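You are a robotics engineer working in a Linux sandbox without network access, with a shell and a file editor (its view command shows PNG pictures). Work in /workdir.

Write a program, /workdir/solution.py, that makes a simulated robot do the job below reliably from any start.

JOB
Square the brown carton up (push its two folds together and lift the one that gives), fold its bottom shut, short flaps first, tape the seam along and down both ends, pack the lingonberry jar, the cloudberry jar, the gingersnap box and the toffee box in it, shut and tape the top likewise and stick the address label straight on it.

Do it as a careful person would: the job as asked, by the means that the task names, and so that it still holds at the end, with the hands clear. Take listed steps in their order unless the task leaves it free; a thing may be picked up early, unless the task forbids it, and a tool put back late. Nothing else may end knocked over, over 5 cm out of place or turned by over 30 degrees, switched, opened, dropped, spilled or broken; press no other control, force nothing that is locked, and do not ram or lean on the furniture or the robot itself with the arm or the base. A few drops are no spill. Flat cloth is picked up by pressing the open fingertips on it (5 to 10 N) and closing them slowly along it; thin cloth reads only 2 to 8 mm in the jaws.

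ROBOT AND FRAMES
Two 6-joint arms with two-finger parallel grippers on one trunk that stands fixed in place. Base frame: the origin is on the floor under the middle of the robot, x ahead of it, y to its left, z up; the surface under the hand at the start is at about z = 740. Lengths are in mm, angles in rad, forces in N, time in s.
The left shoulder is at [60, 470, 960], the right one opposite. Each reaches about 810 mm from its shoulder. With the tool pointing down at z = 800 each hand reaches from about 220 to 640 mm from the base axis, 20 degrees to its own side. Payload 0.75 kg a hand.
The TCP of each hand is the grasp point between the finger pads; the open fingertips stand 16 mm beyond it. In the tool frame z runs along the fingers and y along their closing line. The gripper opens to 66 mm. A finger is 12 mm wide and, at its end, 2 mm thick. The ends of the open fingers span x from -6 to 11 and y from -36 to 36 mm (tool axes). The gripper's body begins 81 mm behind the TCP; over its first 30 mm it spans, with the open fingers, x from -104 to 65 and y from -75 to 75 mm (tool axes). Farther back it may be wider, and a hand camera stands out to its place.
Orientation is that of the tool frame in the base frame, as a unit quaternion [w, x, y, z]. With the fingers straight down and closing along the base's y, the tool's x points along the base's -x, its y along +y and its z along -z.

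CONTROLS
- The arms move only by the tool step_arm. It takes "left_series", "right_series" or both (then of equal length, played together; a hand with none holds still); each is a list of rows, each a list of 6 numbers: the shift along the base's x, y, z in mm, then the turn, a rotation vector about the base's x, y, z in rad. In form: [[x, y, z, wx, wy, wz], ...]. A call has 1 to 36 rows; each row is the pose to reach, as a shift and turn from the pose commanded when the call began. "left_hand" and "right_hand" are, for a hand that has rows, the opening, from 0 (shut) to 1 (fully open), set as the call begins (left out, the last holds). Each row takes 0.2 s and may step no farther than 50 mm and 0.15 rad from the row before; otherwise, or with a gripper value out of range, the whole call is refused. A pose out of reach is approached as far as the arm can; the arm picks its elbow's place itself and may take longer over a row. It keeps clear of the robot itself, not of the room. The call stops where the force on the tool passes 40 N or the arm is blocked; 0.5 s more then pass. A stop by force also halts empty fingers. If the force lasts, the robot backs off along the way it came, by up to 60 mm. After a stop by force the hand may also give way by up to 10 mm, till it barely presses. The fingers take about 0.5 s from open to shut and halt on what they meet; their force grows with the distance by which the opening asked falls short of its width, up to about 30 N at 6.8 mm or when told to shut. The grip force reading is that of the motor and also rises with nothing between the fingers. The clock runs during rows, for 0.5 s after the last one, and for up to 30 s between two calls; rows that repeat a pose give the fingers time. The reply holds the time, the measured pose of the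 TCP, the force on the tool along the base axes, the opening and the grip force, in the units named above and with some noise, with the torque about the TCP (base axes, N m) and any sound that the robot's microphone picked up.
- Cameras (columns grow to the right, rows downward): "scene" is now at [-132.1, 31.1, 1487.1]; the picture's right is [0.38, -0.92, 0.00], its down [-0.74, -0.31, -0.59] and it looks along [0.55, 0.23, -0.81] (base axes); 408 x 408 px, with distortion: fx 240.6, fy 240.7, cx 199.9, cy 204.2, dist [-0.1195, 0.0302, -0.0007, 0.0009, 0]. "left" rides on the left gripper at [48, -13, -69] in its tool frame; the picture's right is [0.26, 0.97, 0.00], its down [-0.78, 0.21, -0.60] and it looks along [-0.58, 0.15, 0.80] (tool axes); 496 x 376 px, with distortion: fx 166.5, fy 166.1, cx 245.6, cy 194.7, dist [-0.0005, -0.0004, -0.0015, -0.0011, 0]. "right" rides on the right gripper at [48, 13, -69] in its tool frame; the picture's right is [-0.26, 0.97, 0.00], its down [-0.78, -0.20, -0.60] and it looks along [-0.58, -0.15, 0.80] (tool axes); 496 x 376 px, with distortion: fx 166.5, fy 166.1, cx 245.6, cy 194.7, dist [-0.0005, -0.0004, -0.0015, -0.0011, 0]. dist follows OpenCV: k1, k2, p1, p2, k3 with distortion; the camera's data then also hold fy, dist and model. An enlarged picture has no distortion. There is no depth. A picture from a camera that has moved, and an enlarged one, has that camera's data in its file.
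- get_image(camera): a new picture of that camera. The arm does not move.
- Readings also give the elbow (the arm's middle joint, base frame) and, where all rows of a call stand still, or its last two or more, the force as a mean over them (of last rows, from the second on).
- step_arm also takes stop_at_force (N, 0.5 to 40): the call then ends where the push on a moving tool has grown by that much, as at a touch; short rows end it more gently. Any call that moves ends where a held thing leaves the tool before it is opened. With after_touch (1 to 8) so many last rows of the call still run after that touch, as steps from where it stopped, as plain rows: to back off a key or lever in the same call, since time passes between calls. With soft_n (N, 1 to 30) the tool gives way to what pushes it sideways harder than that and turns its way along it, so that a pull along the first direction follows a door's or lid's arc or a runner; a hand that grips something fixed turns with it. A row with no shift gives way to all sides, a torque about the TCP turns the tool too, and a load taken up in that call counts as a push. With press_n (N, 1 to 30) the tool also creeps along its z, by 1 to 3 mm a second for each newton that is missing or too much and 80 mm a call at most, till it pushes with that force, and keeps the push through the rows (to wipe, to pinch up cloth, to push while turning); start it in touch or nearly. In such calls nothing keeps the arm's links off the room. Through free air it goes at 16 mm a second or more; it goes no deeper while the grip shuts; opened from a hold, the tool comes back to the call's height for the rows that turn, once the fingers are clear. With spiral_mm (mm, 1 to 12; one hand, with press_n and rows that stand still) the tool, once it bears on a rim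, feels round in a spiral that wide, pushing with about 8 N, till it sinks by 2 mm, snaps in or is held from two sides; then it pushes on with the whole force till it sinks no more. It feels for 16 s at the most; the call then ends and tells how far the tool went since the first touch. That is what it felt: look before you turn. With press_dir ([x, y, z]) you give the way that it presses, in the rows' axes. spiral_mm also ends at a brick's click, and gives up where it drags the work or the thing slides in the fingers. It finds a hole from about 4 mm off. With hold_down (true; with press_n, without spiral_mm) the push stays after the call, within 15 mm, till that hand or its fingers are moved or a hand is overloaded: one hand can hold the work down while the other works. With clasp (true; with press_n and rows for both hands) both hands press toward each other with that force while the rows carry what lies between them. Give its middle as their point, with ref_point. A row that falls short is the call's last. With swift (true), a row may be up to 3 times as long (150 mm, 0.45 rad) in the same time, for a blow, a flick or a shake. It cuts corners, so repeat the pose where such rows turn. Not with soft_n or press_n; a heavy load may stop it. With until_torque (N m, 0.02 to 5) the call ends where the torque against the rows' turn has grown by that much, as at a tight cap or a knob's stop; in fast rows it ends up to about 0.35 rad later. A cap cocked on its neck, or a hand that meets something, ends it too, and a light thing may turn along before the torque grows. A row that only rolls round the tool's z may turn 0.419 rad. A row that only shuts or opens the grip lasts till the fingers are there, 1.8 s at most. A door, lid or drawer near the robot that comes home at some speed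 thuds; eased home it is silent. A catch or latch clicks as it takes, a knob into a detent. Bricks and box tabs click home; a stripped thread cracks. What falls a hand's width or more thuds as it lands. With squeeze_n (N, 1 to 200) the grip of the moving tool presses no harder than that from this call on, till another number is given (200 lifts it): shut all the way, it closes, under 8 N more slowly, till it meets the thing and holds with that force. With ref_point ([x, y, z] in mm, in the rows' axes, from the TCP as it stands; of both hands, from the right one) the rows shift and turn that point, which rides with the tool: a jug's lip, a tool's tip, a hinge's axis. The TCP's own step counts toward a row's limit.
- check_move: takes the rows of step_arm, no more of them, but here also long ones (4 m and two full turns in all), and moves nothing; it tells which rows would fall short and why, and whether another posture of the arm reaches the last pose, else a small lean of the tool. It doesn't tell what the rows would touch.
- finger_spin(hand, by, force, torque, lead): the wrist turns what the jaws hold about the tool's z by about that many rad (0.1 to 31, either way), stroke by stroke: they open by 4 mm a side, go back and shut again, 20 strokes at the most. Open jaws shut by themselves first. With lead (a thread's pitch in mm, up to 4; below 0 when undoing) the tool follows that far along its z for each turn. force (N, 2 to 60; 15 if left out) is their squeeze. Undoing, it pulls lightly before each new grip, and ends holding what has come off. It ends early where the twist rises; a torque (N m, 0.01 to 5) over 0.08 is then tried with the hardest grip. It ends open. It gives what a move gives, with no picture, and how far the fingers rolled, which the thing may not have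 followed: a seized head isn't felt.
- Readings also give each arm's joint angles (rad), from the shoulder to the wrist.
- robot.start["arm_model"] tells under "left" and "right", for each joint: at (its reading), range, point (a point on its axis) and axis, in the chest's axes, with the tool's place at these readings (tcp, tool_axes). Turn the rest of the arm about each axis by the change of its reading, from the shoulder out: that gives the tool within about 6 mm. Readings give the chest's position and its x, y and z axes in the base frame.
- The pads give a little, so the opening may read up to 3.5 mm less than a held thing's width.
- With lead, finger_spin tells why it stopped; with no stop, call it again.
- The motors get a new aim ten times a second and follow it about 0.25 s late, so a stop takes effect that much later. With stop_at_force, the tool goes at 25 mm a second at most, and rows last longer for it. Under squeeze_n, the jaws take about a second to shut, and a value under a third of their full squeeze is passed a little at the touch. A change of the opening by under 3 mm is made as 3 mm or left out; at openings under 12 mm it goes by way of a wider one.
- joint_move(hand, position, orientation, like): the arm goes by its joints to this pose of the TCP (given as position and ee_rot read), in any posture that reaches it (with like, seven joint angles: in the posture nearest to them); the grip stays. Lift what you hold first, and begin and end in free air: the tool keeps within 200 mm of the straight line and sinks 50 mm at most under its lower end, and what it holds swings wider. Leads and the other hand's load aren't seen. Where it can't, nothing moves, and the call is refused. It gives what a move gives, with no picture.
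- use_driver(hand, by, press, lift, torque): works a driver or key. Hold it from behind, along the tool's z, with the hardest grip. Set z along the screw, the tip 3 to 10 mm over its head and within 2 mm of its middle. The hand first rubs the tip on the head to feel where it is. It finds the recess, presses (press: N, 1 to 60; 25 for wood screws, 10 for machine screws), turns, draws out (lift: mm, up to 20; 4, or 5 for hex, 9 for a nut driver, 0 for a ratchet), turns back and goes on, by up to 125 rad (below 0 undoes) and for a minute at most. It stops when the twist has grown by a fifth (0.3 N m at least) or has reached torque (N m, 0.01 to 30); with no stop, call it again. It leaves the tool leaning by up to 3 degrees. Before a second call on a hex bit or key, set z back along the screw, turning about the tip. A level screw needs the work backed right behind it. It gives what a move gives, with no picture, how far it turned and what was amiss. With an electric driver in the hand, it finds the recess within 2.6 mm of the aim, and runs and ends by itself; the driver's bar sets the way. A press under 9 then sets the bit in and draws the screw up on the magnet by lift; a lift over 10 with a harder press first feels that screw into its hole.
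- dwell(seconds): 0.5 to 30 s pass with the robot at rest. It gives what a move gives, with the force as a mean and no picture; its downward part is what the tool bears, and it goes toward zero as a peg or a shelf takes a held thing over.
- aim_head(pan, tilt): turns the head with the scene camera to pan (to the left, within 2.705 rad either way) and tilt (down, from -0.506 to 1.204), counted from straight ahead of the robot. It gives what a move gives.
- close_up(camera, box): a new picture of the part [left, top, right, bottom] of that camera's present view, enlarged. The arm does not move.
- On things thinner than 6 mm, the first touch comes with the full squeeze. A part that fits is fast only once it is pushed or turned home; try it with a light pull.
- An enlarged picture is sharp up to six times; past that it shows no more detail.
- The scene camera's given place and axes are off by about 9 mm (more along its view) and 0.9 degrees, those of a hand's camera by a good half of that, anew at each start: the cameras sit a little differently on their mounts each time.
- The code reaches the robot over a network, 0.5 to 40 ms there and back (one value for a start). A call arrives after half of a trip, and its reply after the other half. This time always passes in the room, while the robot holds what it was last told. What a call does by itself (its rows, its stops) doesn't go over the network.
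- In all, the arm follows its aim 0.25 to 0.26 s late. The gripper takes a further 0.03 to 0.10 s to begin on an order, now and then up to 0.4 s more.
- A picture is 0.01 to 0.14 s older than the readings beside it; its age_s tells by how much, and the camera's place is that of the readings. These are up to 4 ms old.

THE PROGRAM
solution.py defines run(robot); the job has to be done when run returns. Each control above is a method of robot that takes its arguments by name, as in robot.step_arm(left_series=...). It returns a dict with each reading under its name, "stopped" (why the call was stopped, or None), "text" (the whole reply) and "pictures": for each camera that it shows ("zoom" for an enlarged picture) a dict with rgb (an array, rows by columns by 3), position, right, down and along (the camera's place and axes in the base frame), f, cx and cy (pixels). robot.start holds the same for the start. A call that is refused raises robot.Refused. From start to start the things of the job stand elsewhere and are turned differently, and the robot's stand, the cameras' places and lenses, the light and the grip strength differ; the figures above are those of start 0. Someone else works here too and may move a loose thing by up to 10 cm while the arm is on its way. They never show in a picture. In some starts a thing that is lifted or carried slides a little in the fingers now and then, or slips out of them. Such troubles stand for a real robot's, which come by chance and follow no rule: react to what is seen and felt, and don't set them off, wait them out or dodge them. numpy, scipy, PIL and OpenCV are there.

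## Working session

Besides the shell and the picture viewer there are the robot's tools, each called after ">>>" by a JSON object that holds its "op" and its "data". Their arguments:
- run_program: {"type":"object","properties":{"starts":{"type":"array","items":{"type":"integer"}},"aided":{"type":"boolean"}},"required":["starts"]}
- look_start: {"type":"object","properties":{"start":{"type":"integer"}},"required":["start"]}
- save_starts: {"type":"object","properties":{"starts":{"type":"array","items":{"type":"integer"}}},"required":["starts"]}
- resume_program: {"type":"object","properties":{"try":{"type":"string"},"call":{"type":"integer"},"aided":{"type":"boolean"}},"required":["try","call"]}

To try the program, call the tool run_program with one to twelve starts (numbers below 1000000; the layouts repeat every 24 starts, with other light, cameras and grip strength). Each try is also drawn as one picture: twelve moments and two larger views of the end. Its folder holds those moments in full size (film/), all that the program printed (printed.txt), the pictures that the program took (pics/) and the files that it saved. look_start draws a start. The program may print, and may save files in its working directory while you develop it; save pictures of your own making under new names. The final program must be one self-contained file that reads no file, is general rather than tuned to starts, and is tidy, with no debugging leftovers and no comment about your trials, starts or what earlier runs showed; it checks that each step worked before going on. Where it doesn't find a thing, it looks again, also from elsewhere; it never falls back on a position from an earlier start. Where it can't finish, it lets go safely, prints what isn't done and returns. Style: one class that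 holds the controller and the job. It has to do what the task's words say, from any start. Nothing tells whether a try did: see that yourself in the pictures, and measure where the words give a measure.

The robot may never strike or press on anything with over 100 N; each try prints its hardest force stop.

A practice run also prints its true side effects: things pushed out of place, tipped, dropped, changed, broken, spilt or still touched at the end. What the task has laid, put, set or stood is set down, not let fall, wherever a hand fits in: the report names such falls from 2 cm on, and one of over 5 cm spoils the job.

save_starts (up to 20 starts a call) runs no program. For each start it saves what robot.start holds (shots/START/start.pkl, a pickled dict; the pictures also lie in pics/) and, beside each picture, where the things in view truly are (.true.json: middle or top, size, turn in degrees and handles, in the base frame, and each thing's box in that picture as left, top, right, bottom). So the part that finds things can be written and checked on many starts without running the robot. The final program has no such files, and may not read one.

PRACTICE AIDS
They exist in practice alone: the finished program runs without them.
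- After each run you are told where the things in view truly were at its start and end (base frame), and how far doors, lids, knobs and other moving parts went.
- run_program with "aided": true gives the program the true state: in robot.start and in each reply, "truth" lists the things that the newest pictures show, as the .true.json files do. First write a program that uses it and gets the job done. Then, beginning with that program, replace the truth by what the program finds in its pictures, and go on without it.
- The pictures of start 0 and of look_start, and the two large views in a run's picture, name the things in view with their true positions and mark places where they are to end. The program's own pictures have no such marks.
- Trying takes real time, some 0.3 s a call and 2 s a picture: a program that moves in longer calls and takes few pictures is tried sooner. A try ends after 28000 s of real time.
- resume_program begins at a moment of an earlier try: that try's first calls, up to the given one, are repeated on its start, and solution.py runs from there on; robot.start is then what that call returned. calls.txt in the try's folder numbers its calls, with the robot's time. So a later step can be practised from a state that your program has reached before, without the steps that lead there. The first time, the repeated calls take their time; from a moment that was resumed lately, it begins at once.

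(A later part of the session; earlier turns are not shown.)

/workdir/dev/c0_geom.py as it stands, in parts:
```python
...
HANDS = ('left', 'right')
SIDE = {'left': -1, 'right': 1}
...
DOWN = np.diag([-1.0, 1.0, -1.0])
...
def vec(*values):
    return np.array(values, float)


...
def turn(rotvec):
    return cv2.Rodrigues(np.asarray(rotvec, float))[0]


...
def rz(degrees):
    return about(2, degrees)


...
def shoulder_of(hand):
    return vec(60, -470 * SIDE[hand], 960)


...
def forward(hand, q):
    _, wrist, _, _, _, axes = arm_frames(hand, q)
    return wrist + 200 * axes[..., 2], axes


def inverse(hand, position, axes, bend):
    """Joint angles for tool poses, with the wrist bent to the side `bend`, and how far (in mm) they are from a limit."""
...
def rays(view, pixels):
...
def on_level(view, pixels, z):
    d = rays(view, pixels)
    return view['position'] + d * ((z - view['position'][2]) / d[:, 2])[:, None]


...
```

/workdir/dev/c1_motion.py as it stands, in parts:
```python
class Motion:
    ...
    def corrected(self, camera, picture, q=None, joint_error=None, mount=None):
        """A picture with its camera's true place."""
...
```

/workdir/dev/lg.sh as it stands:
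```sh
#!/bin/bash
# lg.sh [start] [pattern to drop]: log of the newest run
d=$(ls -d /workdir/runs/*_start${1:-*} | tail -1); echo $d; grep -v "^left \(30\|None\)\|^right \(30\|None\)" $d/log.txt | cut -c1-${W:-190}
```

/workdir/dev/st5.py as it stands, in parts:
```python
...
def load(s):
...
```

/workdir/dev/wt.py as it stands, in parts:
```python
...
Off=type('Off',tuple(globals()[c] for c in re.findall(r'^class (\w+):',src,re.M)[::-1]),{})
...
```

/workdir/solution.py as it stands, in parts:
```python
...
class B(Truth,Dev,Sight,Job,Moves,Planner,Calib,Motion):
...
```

>>> {"op": "run_program", "data": {"starts": [121,124,125], "aided": true}}

```text
start 121: the program ran to its end; ended at 124 s after 82 calls; force stops 2, the hardest at 40 N; side effects: none; picture: runs/060_start121/film.png
truly, at the start (base frame, mm): brown carton middle [383.0, -115.0, 742.0], turned -77.0 degrees; lingonberry jar middle [315.0, 186.0, 781.0], turned 110.0 degrees; brown carton inside top [340.0, -125.0, 813.0], turned -77.0 degrees; cloudberry jar middle [277.0, 290.0, 781.0], turned 110.0 degrees; gingersnap box middle [397.0, 216.0, 768.0], turned 110.0 degrees; toffee box middle [359.0, 320.0, 765.0], turned 110.0 degrees; address label middle [506.0, 215.0, 815.0], turned -88.0 degrees; preserve board middle [336.0, 253.0, 744.0], turned 110.0 degrees; label feeder middle [532.0, 216.0, 777.0], turned -88.0 degrees; brown carton left bottom flap middle [296.0, -104.0, 748.0], turned to 0.0 degrees (shut 90.0, open 0.0); brown carton front bottom flap middle [299.0, -134.0, 742.0], turned to 0.0 degrees (shut 90.0, open 0.0); brown carton left wall middle [377.0, -86.0, 748.0], turned to 2.0 degrees (shut 90.0, open 0.0); brown carton left top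 flap middle [457.0, -67.0, 748.0], turned to 0.0 degrees (shut 90.0, open 0.0); brown carton back bottom flap middle [331.0, -271.0, 751.0], turned to 0.0 degrees (shut 90.0, open 0.0); brown carton front top flap middle [467.0, -95.0, 742.0], turned to 0.0 degrees (shut 90.0, open 0.0); brown carton back wall middle [415.0, -251.0, 751.0], turned to 178.0 degrees (shut 90.0, open 0.0)
truly, at the end (base frame, mm): brown carton middle [386.0, -57.0, 742.0], turned -69.0 degrees; lingonberry jar middle [315.0, 186.0, 781.0], turned 110.0 degrees; brown carton inside top [344.0, -73.0, 813.0], turned -69.0 degrees; cloudberry jar middle [277.0, 290.0, 781.0], turned 110.0 degrees; gingersnap box middle [397.0, 216.0, 768.0], turned 110.0 degrees; toffee box middle [359.0, 320.0, 765.0], turned 110.0 degrees; address label middle [506.0, 215.0, 815.0], turned -88.0 degrees; blue tape gun middle [395.0, -445.0, 769.0], turned 16.0 degrees; preserve board middle [336.0, 253.0, 744.0], turned 110.0 degrees; brown carton right bottom flap middle [371.0, -245.0, 744.0], turned to -0.0 degrees (shut 90.0, open 0.0)
truly, parts that move: brown carton left bottom flap turns from 90 (shut) to 0 (open) degrees: 0 at the start, 0 to 0.1 on the way, 0.1 at the end; brown carton front bottom flap turns from 90 (shut) to 0 (open) degrees: 0 at the start, 0 to 0.2 on the way, 0.1 at the end; brown carton left wall turns from 90 (shut) to 0 (open) degrees: 2 at the start, 2 to 2 on the way, 2 at the end; brown carton left top flap turns from 90 (shut) to 0 (open) degrees: 0 at the start, 0 to 0.1 on the way, 0.1 at the end; brown carton back bottom flap turns from 90 (shut) to 0 (open) degrees: 0 at the start, 0 to 0.3 on the way, 0.3 at the end; brown carton front top flap turns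 from 90 (shut) to 0 (open) degrees: 0 at the start, 0 to 0 on the way, -0 at the end; brown carton back wall turns from 90 (shut) to 0 (open) degrees: 178 at the start, 178 to 178 on the way, 178 at the end; brown carton back top flap turns from 90 (shut) to 0 (open) degrees: 0 at the start, 0 to 0.3 on the way, 0.3 at the end
END

start 124: the program ran to its end; ended at 108 s after 78 calls; force stops 3, the hardest at 40 N; side effects: parcel is still touched; parcel left is still touched; parcel label is still touched; parcel right is still touched; picture: runs/060_start124/film.png
truly, at the start (base frame, mm): brown carton middle [468.0, 2.0, 742.0], turned -96.0 degrees; lingonberry jar middle [381.0, 371.0, 781.0], turned -86.0 degrees; brown carton inside top [423.0, 6.0, 813.0], turned -96.0 degrees; cloudberry jar middle [389.0, 261.0, 781.0], turned -86.0 degrees; gingersnap box middle [294.0, 364.0, 768.0], turned -86.0 degrees; toffee box middle [303.0, 255.0, 765.0], turned -86.0 degrees; address label middle [507.0, 249.0, 815.0], turned -78.0 degrees; brown carton left bottom flap middle [389.0, 41.0, 748.0], turned to 0.0 degrees (shut 90.0, open 0.0); brown carton front bottom flap middle [382.0, 11.0, 742.0], turned to 0.0 degrees (shut 90.0, open 0.0); brown carton back bottom flap middle [366.0, -128.0, 751.0], turned to 0.0 degrees (shut 90.0, open 0.0); brown carton left wall middle [471.0, 31.0, 748.0], turned to 2.0 degrees (shut 90.0, open 0.0); brown carton back wall middle [452.0, -138.0, 751.0], turned to 178.0 degrees (shut 90.0, open 0.0); brown carton left top flap middle [553.0, 22.0, 748.0], turned to 0.0 degrees (shut 90.0, open 0.0); brown carton front top flap middle [553.0, -8.0, 742.0], turned to 0.0 degrees (shut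 90.0, open 0.0); brown carton back top flap middle [538.0, -147.0, 751.0], turned to 0.0 degrees (shut 90.0, open 0.0); preserve board middle [343.0, 313.0, 744.0], turned -86.0 degrees
truly, at the end (base frame, mm): brown carton middle [477.0, 27.0, 798.0], turned -80.0 degrees; lingonberry jar middle [381.0, 371.0, 781.0], turned -86.0 degrees; brown carton inside top [433.0, 57.0, 863.0], turned -80.0 degrees; cloudberry jar middle [389.0, 261.0, 781.0], turned -86.0 degrees; gingersnap box middle [294.0, 364.0, 768.0], turned -86.0 degrees; toffee box middle [303.0, 255.0, 765.0], turned -86.0 degrees; address label middle [507.0, 249.0, 821.0], turned -78.0 degrees; brown carton left bottom flap middle [391.0, 46.0, 795.0], turned to -0.8 degrees (shut 90.0, open 0.0); brown carton right wall middle [502.0, -118.0, 884.0], turned to 2.0 degrees (shut 90.0, open 0.0); brown carton left wall middle [472.0, 56.0, 788.0], turned to 2.0 degrees (shut 90.0, open 0.0); brown carton right top flap middle [584.0, -107.0, 877.0], turned to -0.0 degrees (shut 90.0, open 0.0); brown carton front bottom flap middle [391.0, 16.0, 805.0], turned to 0.1 degrees (shut 90.0, open 0.0); brown carton back wall middle [498.0, -88.0, 874.0], turned to 178.0 degrees (shut 90.0, open 0.0); brown carton back top flap middle [583.0, -77.0, 867.0], turned to 0.0 degrees (shut 90.0, open 0.0); brown carton right bottom flap middle [421.0, -128.0, 890.0], turned to 0.1 degrees (shut 90.0, open 0.0); brown carton left top flap middle [554.0, 67.0, 782.0], turned to -1.2 degrees (shut 90.0, open 0.0)
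truly, parts that move: brown carton left bottom flap turns from 90 (shut) to 0 (open) degrees: 0 at the start, -1.9 to 0 on the way, -0.8 at the end; brown carton front bottom flap turns from 90 (shut) to 0 (open) degrees: 0 at the start, 0 to 0.2 on the way, 0.1 at the end; brown carton back bottom flap turns from 90 (shut) to 0 (open) degrees: 0 at the start, 0 to 0 on the way, 0 at the end; brown carton left wall turns from 90 (shut) to 0 (open) degrees: 2 at the start, 2 to 2.1 on the way, 2 at the end; brown carton back wall turns from 90 (shut) to 0 (open) degrees: 178 at the start, 177.9 to 178 on the way, 178 at the end; brown carton left top flap turns from 90 (shut) to 0 (open) degrees: 0 at the start, -1.2 to 0 on the way, -1.2 at the end; brown carton front top flap turns from 90 (shut) to 0 (open) degrees: 0 at the start, 0 to 0 on the way, 0 at the end; brown carton back top flap turns from 90 (shut) to 0 (open) degrees: 0 at the start, 0 to 0 on the way, 0 at the end
EXC Failed('an arm met something on its way') [('run', 1900), ('run', 1925), ('square_up', 1278), ('park', 795), ('travel', 780)]

start 125: the program ran to its end; ended at 117 s after 82 calls; force stops 0; side effects: none; picture: runs/060_start125/film.png
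truly, at the start (base frame, mm): brown carton middle [440.0, -160.0, 742.0], turned -99.0 degrees; lingonberry jar middle [428.0, 331.0, 781.0], turned -86.0 degrees; brown carton inside top [396.0, -153.0, 813.0], turned -99.0 degrees; cloudberry jar middle [435.0, 221.0, 781.0], turned -86.0 degrees; gingersnap box middle [342.0, 325.0, 768.0], turned -86.0 degrees; toffee box middle [349.0, 215.0, 765.0], turned -86.0 degrees; address label middle [534.0, 130.0, 815.0], turned -90.0 degrees; brown carton left bottom flap middle [363.0, -117.0, 748.0], turned to 0.0 degrees (shut 90.0, open 0.0); brown carton front bottom flap middle [355.0, -147.0, 742.0], turned to 0.0 degrees (shut 90.0, open 0.0); brown carton left wall middle [445.0, -130.0, 748.0], turned to 2.0 degrees (shut 90.0, open 0.0); preserve board middle [390.0, 273.0, 744.0], turned -86.0 degrees; brown carton left top flap middle [526.0, -142.0, 748.0], turned to 0.0 degrees (shut 90.0, open 0.0); brown carton back bottom flap middle [334.0, -285.0, 751.0], turned to 0.0 degrees (shut 90.0, open 0.0); brown carton front top flap middle [526.0, -173.0, 742.0], turned to 0.0 degrees (shut 90.0, open 0.0); brown carton back wall middle [419.0, -298.0, 751.0], turned to 178.0 degrees (shut 90.0, open 0.0); label feeder middle [560.0, 130.0, 777.0], turned -90.0 degrees
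truly, at the end (base frame, mm): brown carton middle [419.0, -180.0, 742.0], turned -100.0 degrees; lingonberry jar middle [428.0, 331.0, 781.0], turned -86.0 degrees; brown carton inside top [375.0, -172.0, 813.0], turned -100.0 degrees; cloudberry jar middle [435.0, 221.0, 781.0], turned -86.0 degrees; gingersnap box middle [342.0, 325.0, 768.0], turned -86.0 degrees; toffee box middle [349.0, 215.0, 765.0], turned -86.0 degrees; address label middle [534.0, 130.0, 815.0], turned -90.0 degrees; blue tape gun middle [430.0, -510.0, 769.0], turned 5.0 degrees; brown carton right bottom flap middle [319.0, -269.0, 813.0], turned to 1.5 degrees (shut 90.0, open 0.0); brown carton right wall middle [400.0, -284.0, 813.0], turned to 86.4 degrees (shut 90.0, open 0.0); brown carton right top flap middle [481.0, -299.0, 813.0], turned to -0.0 degrees (shut 90.0, open 0.0); brown carton back bottom flap middle [332.0, -173.0, 886.0], turned to -1.2 degrees (shut 90.0, open 0.0); brown carton back wall middle [417.0, -188.0, 885.0], turned to 93.6 degrees (shut 90.0, open 0.0); brown carton back top flap middle [502.0, -204.0, 885.0], turned to 0.0 degrees (shut 90.0, open 0.0); preserve board middle [390.0, 273.0, 744.0], turned -86.0 degrees
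truly, parts that move: brown carton left bottom flap turns from 90 (shut) to 0 (open) degrees: 0 at the start, 0 to 8.9 on the way, 1.3 at the end; brown carton front bottom flap turns from 90 (shut) to 0 (open) degrees: 0 at the start, 0 to 0.2 on the way, 0.2 at the end; brown carton left wall turns from 90 (shut) to 0 (open) degrees: 2 at the start, 2 to 135.1 on the way, 95 at the end; brown carton left top flap turns from 90 (shut) to 0 (open) degrees: 0 at the start, 0 to 0 on the way, 0 at the end; brown carton back bottom flap turns from 90 (shut) to 0 (open) degrees: 0 at the start, -4.8 to 0 on the way, -1.2 at the end; brown carton front top flap turns from 90 (shut) to 0 (open) degrees: 0 at the start, 0 to 0.3 on the way, 0.3 at the end; brown carton back wall turns from 90 (shut) to 0 (open) degrees: 178 at the start, 45 to 178 on the way, 93.6 at the end; brown carton back top flap turns from 90 (shut) to 0 (open) degrees: 0 at the start, 0 to 0 on the way, 0 at the end
END
```

```bash
cd /workdir/dev; for s in 121 124 125; do W=330 ./lg.sh $s; done
```

```text
/workdir/runs/060_start121
ties [9, 9] miss 0.27 [16.  1. -5. -0.  2.  0.] [  5.   3.   2. -66.  65.  21.]
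   carton 0.72 [-6.6 -6.2] -0.5;   gun 0.85 [-18.1  -5.4] -0.5;   label 0.74 [-5.1 -8.5] -1.1;   leaflet 0.76 [ 598.5 -228.1];   tub 0.62 [ 603.3 -691.8];   gingersn 0.70 [-4.9 -7.4] -0.6;   toffee b 0.74 [-3.6 -6.9] -1.1;   lingonbe 0.66 [-8.5 -6.5] ;   cloudber 0.35 [ 175.8 -807.8] 
   board 0.71 [-3.9 -6.8] -0.8;missing ['cloudberry jar']
45 58s carton [ 383. -115.] -77 tilt 0 lean 2.0 [0. 0. 0. 0.]
saved cal at call 45
squaring place 7 [386.1 -77.4 740. ] -70.0 45
drag the carton {'left': (-40, 70, 25), 'right': (160, 70, 0)} 21
52 80s carton [389. -81.] -69 tilt 0 lean 2.0 [0. 0. 0. 0.]
square the carton up {'left': (35, 52), 'right': (20, 68)} 11
   down [-110.3   32.6    6.5] [249.7  22.    2.9] chord 360.2 F [-7. -0.  9.] [-1. -8.  7.] 2.0 0
   touch [-98.2  35.    6.6] [241.9  19.7   3. ] chord 340.4 F [-18.  -4.  17.] [11. 14. -5.] 2.0 0
   14 [-97.4  35.2   7.2] [241.6  19.3  22. ] chord 339.7 F [-20.  -3.  17.] [13. 13. -6.] 2.0 3
   18 [-97.8  35.1   6.1] [241.5  18.8  22.6] chord 340.1 F [-21.  -3.  19.] [14.  5. -6.] 2.0 3
   22 [-97.8  35.1   6.1] [241.8  21.   24. ] chord 340.4 F [-23.  -5.  18.] [18. 14. -4.] 2.0 4
   up [-95.7  36.1   6.9] [234.   21.1  81. ] chord 338.2 F [-25.  -4.  21.] [11. -2. -4.] 2.0 14
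STOP 70 stopped in row 3 (left hand): the force on the tool passed its limit at 40 N (the readings are from after the stop); the commanded pose is now the measured one
72 upright 98s ([390.0, -81.0, 767.0], -69.0, 15) baBF=0 baTF=0 baW=178 frBF=0 frTF=0 leBF=0 leTF=0 leW=2
    lag [0. 0. 0.] [0. 0. 0.]
STOP 73 stopped in row 12 (left hand): the force on the tool passed its limit at 40 N (the readings are from after the stop); the commanded pose is now the measured one
75 over 101s ([395.0, -81.0, 779.0], -69.0, 22) baBF=0 baTF=0 baW=178 frBF=0 frTF=0 leBF=0 leTF=0 leW=2
    lag [0. 0. 0.] [0. 0. 0.]
82 124s carton [386. -57.] -69 tilt 0 lean 2.0 [0. 0. 0. 0.]
saved sq at call 82
== sq done, cpu 4
END
/workdir/runs/060_start124
ties [9, 9] miss 0.19 [ 1. -1.  0. -6. -1. 14.] [ 3. -1.  0. -6. -0.  5.]
   carton 0.72 [-3.1  0.2] -0.4;   gun 0.84 [-3.2  1.8] -0.1;   label 0.85 [-0.6  0.3] -0.6;   leaflet 0.76 [ 648.1 -156.4];   tub 0.70 [ 671.2 -634.8];   gingersn 0.73 [-0.4  0. ] 0.9;   toffee b 0.82 [-1.  -0.2] 0.2;   lingonbe 0.66 [-2.9 -4.6] ;   cloudber 0.65 [-3.1 -2.9] 
   board 0.62 [-0.1  0.3] 0.4;missing []
45 58s carton [468.   2.] -96 tilt 0 lean 2.0 [0. 0. 0. 0.]
saved cal at call 45
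squaring place 11 [457.8  21.3 740. ] -80.0 45
drag the carton {'left': (-40, 70, 0), 'right': (160, 70, 0)} 28
52 78s carton [462.  20.] -80 tilt 0 lean 2.0 [0. 0. 0. 0.]
square the carton up {'left': (-35, 72), 'right': (20, 68)} 9
   down [-111.1  -36.6    2.7] [250.8  21.6   4.2] chord 366.5 F [-7. -6. 10.] [  2. -12.   9.] 2.0 0
   touch [-101.4  -31.3    3.3] [240.6  21.3   3.7] chord 346.1 F [-16.  -9.  10.] [  8. -15.   3.] 2.0 0
   14 [-101.4  -31.1    2.8] [240.1  23.5  19.9] chord 346.3 F [-14.  -7.   9.] [ 9. -3. -8.] 2.0 3
   18 [-101.4  -31.1    2.8] [240.1  24.   20.1] chord 346.3 F [-14.  -8.  10.] [ 12. -10.  -1.] 2.0 3
   22 [-101.4  -31.1    2.8] [239.9  24.3  20.6] chord 346.3 F [-15.  -7.  10.] [ 15. -14.   3.] 2.0 3
   up [-100.7  -30.9    3.5] [230.4  24.2  77. ] chord 343.6 F [-4.  4.  5.] [ 7. 17. -3.] 2.0 13
STOP 70 stopped in row 11 (left hand): the force on the tool passed its limit at 40 N (the readings are from after the stop); the commanded pose is now the measured one
72 upright 98s ([472.0, 16.0, 780.0], -80.0, 21) baBF=0 baTF=0 baW=178 frBF=0 leBF=0 leTF=0 leW=2 riBF=0 riW=2
    lag [0. 0. 0.] [0. 0. 0.]
STOP 73 stopped in row 16 (right hand): the arm was blocked (hand on something outside); the commanded pose is now the measured one
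75 over 102s ([483.0, 14.0, 790.0], -76.0, 26) baBF=0 baTF=0 baW=178 frBF=0 leBF=0 leTF=0 leW=2 riBF=0 riW=2
    lag [0. 0. 0.] [0. 0. 0.]
STOP 76 stopped in row 14 (right hand): the force on the tool passed its limit at 40 N (the readings are from after the stop); the commanded pose is now the measured one
STOP 78 stopped in row 3 (left hand): the force on the tool passed its limit at 40 N (the readings are from after the stop); the commanded pose is now the measured one
EXC Failed('an arm met something on its way') [('run', 1900), ('run', 1925), ('square_up', 1278), ('park', 795), ('travel', 780)]
/workdir/runs/060_start125
ties [9, 9] miss 0.21 [  1.  -1.  -1.  12. -10.  37.] [ -3.  -3.   2. -10.   9.   5.]
   carton 0.72 [-9.9 -1.5] -0.1;   gun 0.87 [-7.2 -1.4] -0.6;   label 0.85 [ 0.9 -4.4] -0.6;   leaflet 0.70 [ 666.1 -174.6];   tub 0.68 [ 667.9 -732. ];   gingersn 0.65 [ 0.6 -3.5] -0.4;   toffee b 0.82 [ 0.1 -2.7] -0.5;   lingonbe 0.63 [-2.6 -4.3] ;   cloudber 0.61 [-2.2 -5. ] 
   board 0.61 [ 1.2 -3.1] -0.6;missing []
45 56s carton [ 440. -160.] -99 tilt 0 lean 2.0 [0. 0. 0. 0.]
saved cal at call 45
squaring place 9 [ 421. -140.  740.] -99.0 45
drag the carton {'right': (80, 70, 0)} 40
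52 71s carton [ 429. -140.] -100 tilt 0 lean 2.0 [0. 0. 0. 0.]
square the carton up {'left': (-35, 62), 'right': (-20, 68)} 13
   down [-109.8  -33.2    3.7] [249.5 -19.    3.7] chord 359.5 F [-5. -7.  4.] [ 6. -9. 20.] 2.0 0
   touch [-104.6  -27.9    4. ] [237.5 -17.    5.1] chord 342.3 F [-19. -16.   8.] [12. -1. -4.] 2.0 0
   14 [-108.   -24.8    3.8] [232.9 -18.2  21.1] chord 341.3 F [-18. -13.   7.] [13. -1. -8.] 2.0 2
   18 [-109.3  -23.3    3.2] [231.2 -15.8  22.4] chord 341.1 F [-19. -12.   8.] [17. -5.  0.] 3.6 2
   22 [-110.5  -22.3    3. ] [228.6 -15.4  22.6] chord 339.7 F [-19. -11.   8.] [23. -6.  5.] 8.8 1
   up [-110.   -19.8    3.5] [217.3 -18.3  78.3] chord 335.7 F [-11.   3.  15.] [ 5.  8. -5.] 21.2 4
72 upright 92s ([423.0, -171.0, 745.0], -99.0, 2) baBF=0 baW=94 frBF=0 leBF=0 leTF=0 leW=86 riBF=0 riTF=0 riW=86
    lag [-11.9  -8.7   2.1] [-2.9  0.7 -1.1]
75 over 99s ([426.0, -193.0, 773.0], -102.0, 19) baBF=-4 baW=45 frBF=0 leBF=8 leTF=0 leW=135 riBF=2 riTF=0 riW=135
    lag [-18.1 -23.2  29.4] [-7.8  9.4 -6. ]
82 117s carton [ 419. -180.] -100 tilt 0 lean 86.4 [0. 0. 0. 0.]
saved sq at call 82
== sq done, cpu 2
END
```

```bash
cd /workdir/dev; cat > st7.py <<'E'
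from st5 import *
def fit3(s,qs,ts,rs=1e-5,use_truth=0):
    d=load(s); b=Off(); b.mount_error=dict(d['me']); b.joint_error=dict(d['je']); ov=d['ov']
    c=pickle.load(open(f'/workdir/runs/059_start{s}/study.pkl','rb'))['truth']['carton']; fl=vec(*c['centre']),rz(c['yaw']); sc0=b.corrected('scene',ov); G={}
    for h in HANDS:
        ties=[]; H=[]
        for t in d['ties']:
            L=(on_level(sc0,t[4],750)-fl[0])@fl[1]; dd=np.maximum(np.abs(L[:,0]-70)-170,np.abs(L[:,1])-121); keep=np.abs(dd)>22
            if t[0]==h and keep.sum()>8: ties.append((*t[:3],t[3][keep],t[4][keep])); H.append(np.where(dd<0,747.2+5.5*np.clip((L[:,0]+100)/140,0,1),740)[keep])
        Q=np.array([t[2] for t in ties]); A=lambda t:np.column_stack([t[1][k] for k in('right','down','along')]); nz=lambda r:r[:,:2]/r[:,2:]
        P0,R0=forward(h,Q)
        G[h]=(Q,np.array([r.T@(t[1]['position']-p) for t,p,r in zip(ties,P0,R0)]),np.array([r.T@A(t) for t,r in zip(ties,R0)]),np.concatenate([[k]*len(t[3]) for k,t in enumerate(ties)]),np.concatenate([nz(rays(t[1],t[3])@A(t)) for t in ties]),np.concatenate([t[4] for t in ties]),np.concatenate(H),nz(rays(ties[0][1],d['tips'][h][:,:2])@A(ties[0])))
    sp=np.r_[qs,[.05]*3,4.5,4.5,5.5,[.007]*3,[ts]*3,[rs]*3]; spread=np.r_[8,8,14,[.011]*3,sp,sp]
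    def parts(X):
        T,F=[],[]
        for k,h in enumerate(HANDS):
            Q,cam,ax,idx,N,SP,H,tn=G[h]; x=X[6+18*k:]
            W=on_level(b.corrected('scene',ov,mount=X[:6]),SP,H); P,R=forward(h,Q+x[:6]); B=turn(x[15:18]); P=(P-shoulder_of(h))@B.T+shoulder_of(h)+x[12:15]; R=B@R
            C=P+np.einsum('nij,nj->ni',R,cam+x[6:9]); A=R@turn(x[9:12])@ax
            u=np.einsum('ni,nij->nj',W-C[idx],A[idx]); t=(np.array([(4.7,-33.5,16.5),(4.7,33.5,16.5)])-cam[0]-x[6:9])@turn(x[9:12])@ax[0]
            T.append(166*(u[:,:2]/u[:,2:]-N).ravel()); F.append(166*(t[:,:2]/t[:,2:]-tn).ravel())
        return T,F
    X=least_squares(lambda x:(lambda T,F:np.r_[x/spread,np.concatenate(T)/2,np.concatenate(F)*2])(*parts(x)),np.zeros(len(spread)),loss='soft_l1',x_scale=spread,max_nfev=25).x; T,F=parts(X)
    print(s,qs,ts,rs,'scene',X[:3],(X[3:6]*1000).round())
    for k,h in enumerate(HANDS):
        x=X[6+18*k:]; q0=inverse(h,vec(400,-470*SIDE[h],900),DOWN,1)[0]; e=np.r_[0,0,0,x[3:6]]
        print('   ',h[0],'miss %.2f'%np.median(np.abs(T[k])),'q',(x[:6]*1000).round(),'t',x[12:15],(x[15:18]*1000).round(),'cancel',forward(h,q0)[0]-forward(h,q0+e)[0])
for s in (121,125,126):
    for a in eval(sys.argv[1]): fit3(s,*a)
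E
OMP_NUM_THREADS=1 python3 st7.py "[([.015,.005,.005],1e-3),([.03]*3,1e-3),([1e-4]*3,10),([.02]*3,10)]"
```

```text
121 [0.015, 0.005, 0.005] 0.001 1e-05 scene [  6.1  -7.9 -17.6] [-5. 20.  7.]
    l miss 0.30 q [15.  1. -4. -1.  1. -1.] t [-0.  0. -0.] [-0.  0. -0.] cancel [ 0.2 -0.2 -0. ]
    r miss 0.44 q [  6.   9.  -3. -62.  68.  20.] t [ 0. -0. -0.] [-0. -0.  0.] cancel [13.4 11.1 -0.8]
121 [0.03, 0.03, 0.03] 0.001 1e-05 scene [  6.1  -8.  -17.6] [-5. 20.  7.]
    l miss 0.30 q [15.  1. -4. -1.  1. -1.] t [-0.  0. -0.] [-0.  0. -0.] cancel [ 0.3 -0.2 -0. ]
    r miss 0.44 q [  6.   9.  -3. -62.  68.  20.] t [ 0. -0. -0.] [-0. -0.  0.] cancel [13.4 11.  -0.8]
121 [0.0001, 0.0001, 0.0001] 10 1e-05 scene [  2.9  -6.9 -18.3] [-4. 16.  1.]
    l miss 0.48 q [ 2. -0. -0.  1.  1. -7.] t [-4.9  1.   0.7] [ 0.  0. -0.] cancel [ 0.1  0.1 -0. ]
    r miss 0.51 q [ 13.   0.   0. -62.  69.  20.] t [ 2.   3.6 -2.6] [-0. -0.  0.] cancel [13.5 11.  -0.8]
121 [0.02, 0.02, 0.02] 10 1e-05 scene [  4.6  -6.9 -18.8] [-4. 14.  1.]
    l miss 0.30 q [ 7.  0. -4. -1.  1. -1.] t [-5.3  3.5 -0.6] [-0.  0. -0.] cancel [ 0.3 -0.1 -0. ]
    r miss 0.44 q [ 14.   9.  -3. -62.  68.  20.] t [ 2.4  3.1 -0.1] [-0. -0.  0.] cancel [13.4 11.  -0.8]
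125 [0.015, 0.005, 0.005] 0.001 1e-05 scene [-3.2 -6.5 15.1] [-2.  1. 22.]
    l miss 0.24 q [  0.  -0.  -0.  12. -11.  38.] t [-0.  0. -0.] [-0.  0. -0.] cancel [-2.2  2.1 -0. ]
    r miss 0.31 q [ -2.   1.  -1. -10.   9.   5.] t [ 0. -0.  0.] [-0. -0. -0.] cancel [ 1.8  1.7 -0. ]
125 [0.03, 0.03, 0.03] 0.001 1e-05 scene [-3.2 -6.5 15.1] [-2.  1. 22.]
    l miss 0.24 q [  0.  -0.  -0.  12. -11.  38.] t [-0.  0. -0.] [-0.  0. -0.] cancel [-2.2  2.1 -0. ]
    r miss 0.31 q [ -2.   1.  -1. -10.   9.   5.] t [ 0. -0.  0.] [-0. -0. -0.] cancel [ 1.8  1.7 -0. ]
125 [0.0001, 0.0001, 0.0001] 10 1e-05 scene [-2.1 -3.3 11.8] [-2.  1. 21.]
    l miss 0.24 q [ -0.  -0.  -0.  13. -11.  38.] t [-3.9 -0.9  0.4] [-0.  0.  0.] cancel [-2.2  2.1 -0. ]
    r miss 0.31 q [-0.  0.  0. -9.  9.  6.] t [-3.1 -2.3  0.8] [-0. -0. -0.] cancel [ 1.7  1.6 -0. ]
125 [0.02, 0.02, 0.02] 10 1e-05 scene [-1.4 -3.3 12. ] [-2. -3. 17.]
    l miss 0.22 q [ -6.  -2.   0.  13. -11.  38.] t [-6.9 -0.5 -0.8] [-0.  0.  0.] cancel [-2.1  2.2 -0. ]
    r miss 0.26 q [  5.   5.  -3. -10.   9.   6.] t [-1.  -1.6  2.3] [-0. -0.  0.] cancel [ 1.7  1.6 -0. ]
126 [0.015, 0.005, 0.005] 0.001 1e-05 scene [ -2.5   1.  -29.4] [-4.  5. 12.]
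    l miss 0.30 q [ 29.  -1.   0. -64. -19. -55.] t [-0. -0.  0.] [-0. -0. -0.] cancel [ -4.1 -10.8  -0.3]
    r miss 0.31 q [  2.  -1.  -2. -24.  24.  -5.] t [ 0.  0. -0.] [0. 0. 0.] cancel [ 4.8  4.2 -0.1]
126 [0.03, 0.03, 0.03] 0.001 1e-05 scene [ -2.5   1.  -29.4] [-4.  5. 12.]
    l miss 0.30 q [ 29.  -1.   0. -64. -19. -55.] t [-0. -0.  0.] [ 0. -0. -0.] cancel [ -4.1 -10.8  -0.3]
    r miss 0.31 q [  2.  -1.  -2. -24.  24.  -5.] t [ 0.  0. -0.] [0. 0. 0.] cancel [ 4.8  4.2 -0.1]
126 [0.0001, 0.0001, 0.0001] 10 1e-05 scene [ -1.2   1.3 -23.4] [-0. -1.  7.]
    l miss 0.58 q [  8.   0.   0. -63. -20. -64.] t [-1.1 -5.6  0.6] [ 0. -0. -0.] cancel [ -4.2 -10.7  -0.3]
    r miss 0.29 q [  7.  -0.  -0. -23.  24.  -8.] t [9.  3.1 0.3] [ 0. -0.  0.] cancel [ 4.8  4.  -0.1]
126 [0.02, 0.02, 0.02] 10 1e-05 scene [ -1.4   0.1 -25.3] [-3. -0.  5.]
    l miss 0.29 q [ 17.   2.   1. -65. -20. -56.] t [-1.8 -3.   1.3] [ 0. -0. -0.] cancel [ -4.2 -10.9  -0.3]
    r miss 0.26 q [ 11.  -1.  -1. -24.  24.  -6.] t [ 7.5  0.7 -0.1] [0. 0. 0.] cancel [ 4.8  4.2 -0.1]
```

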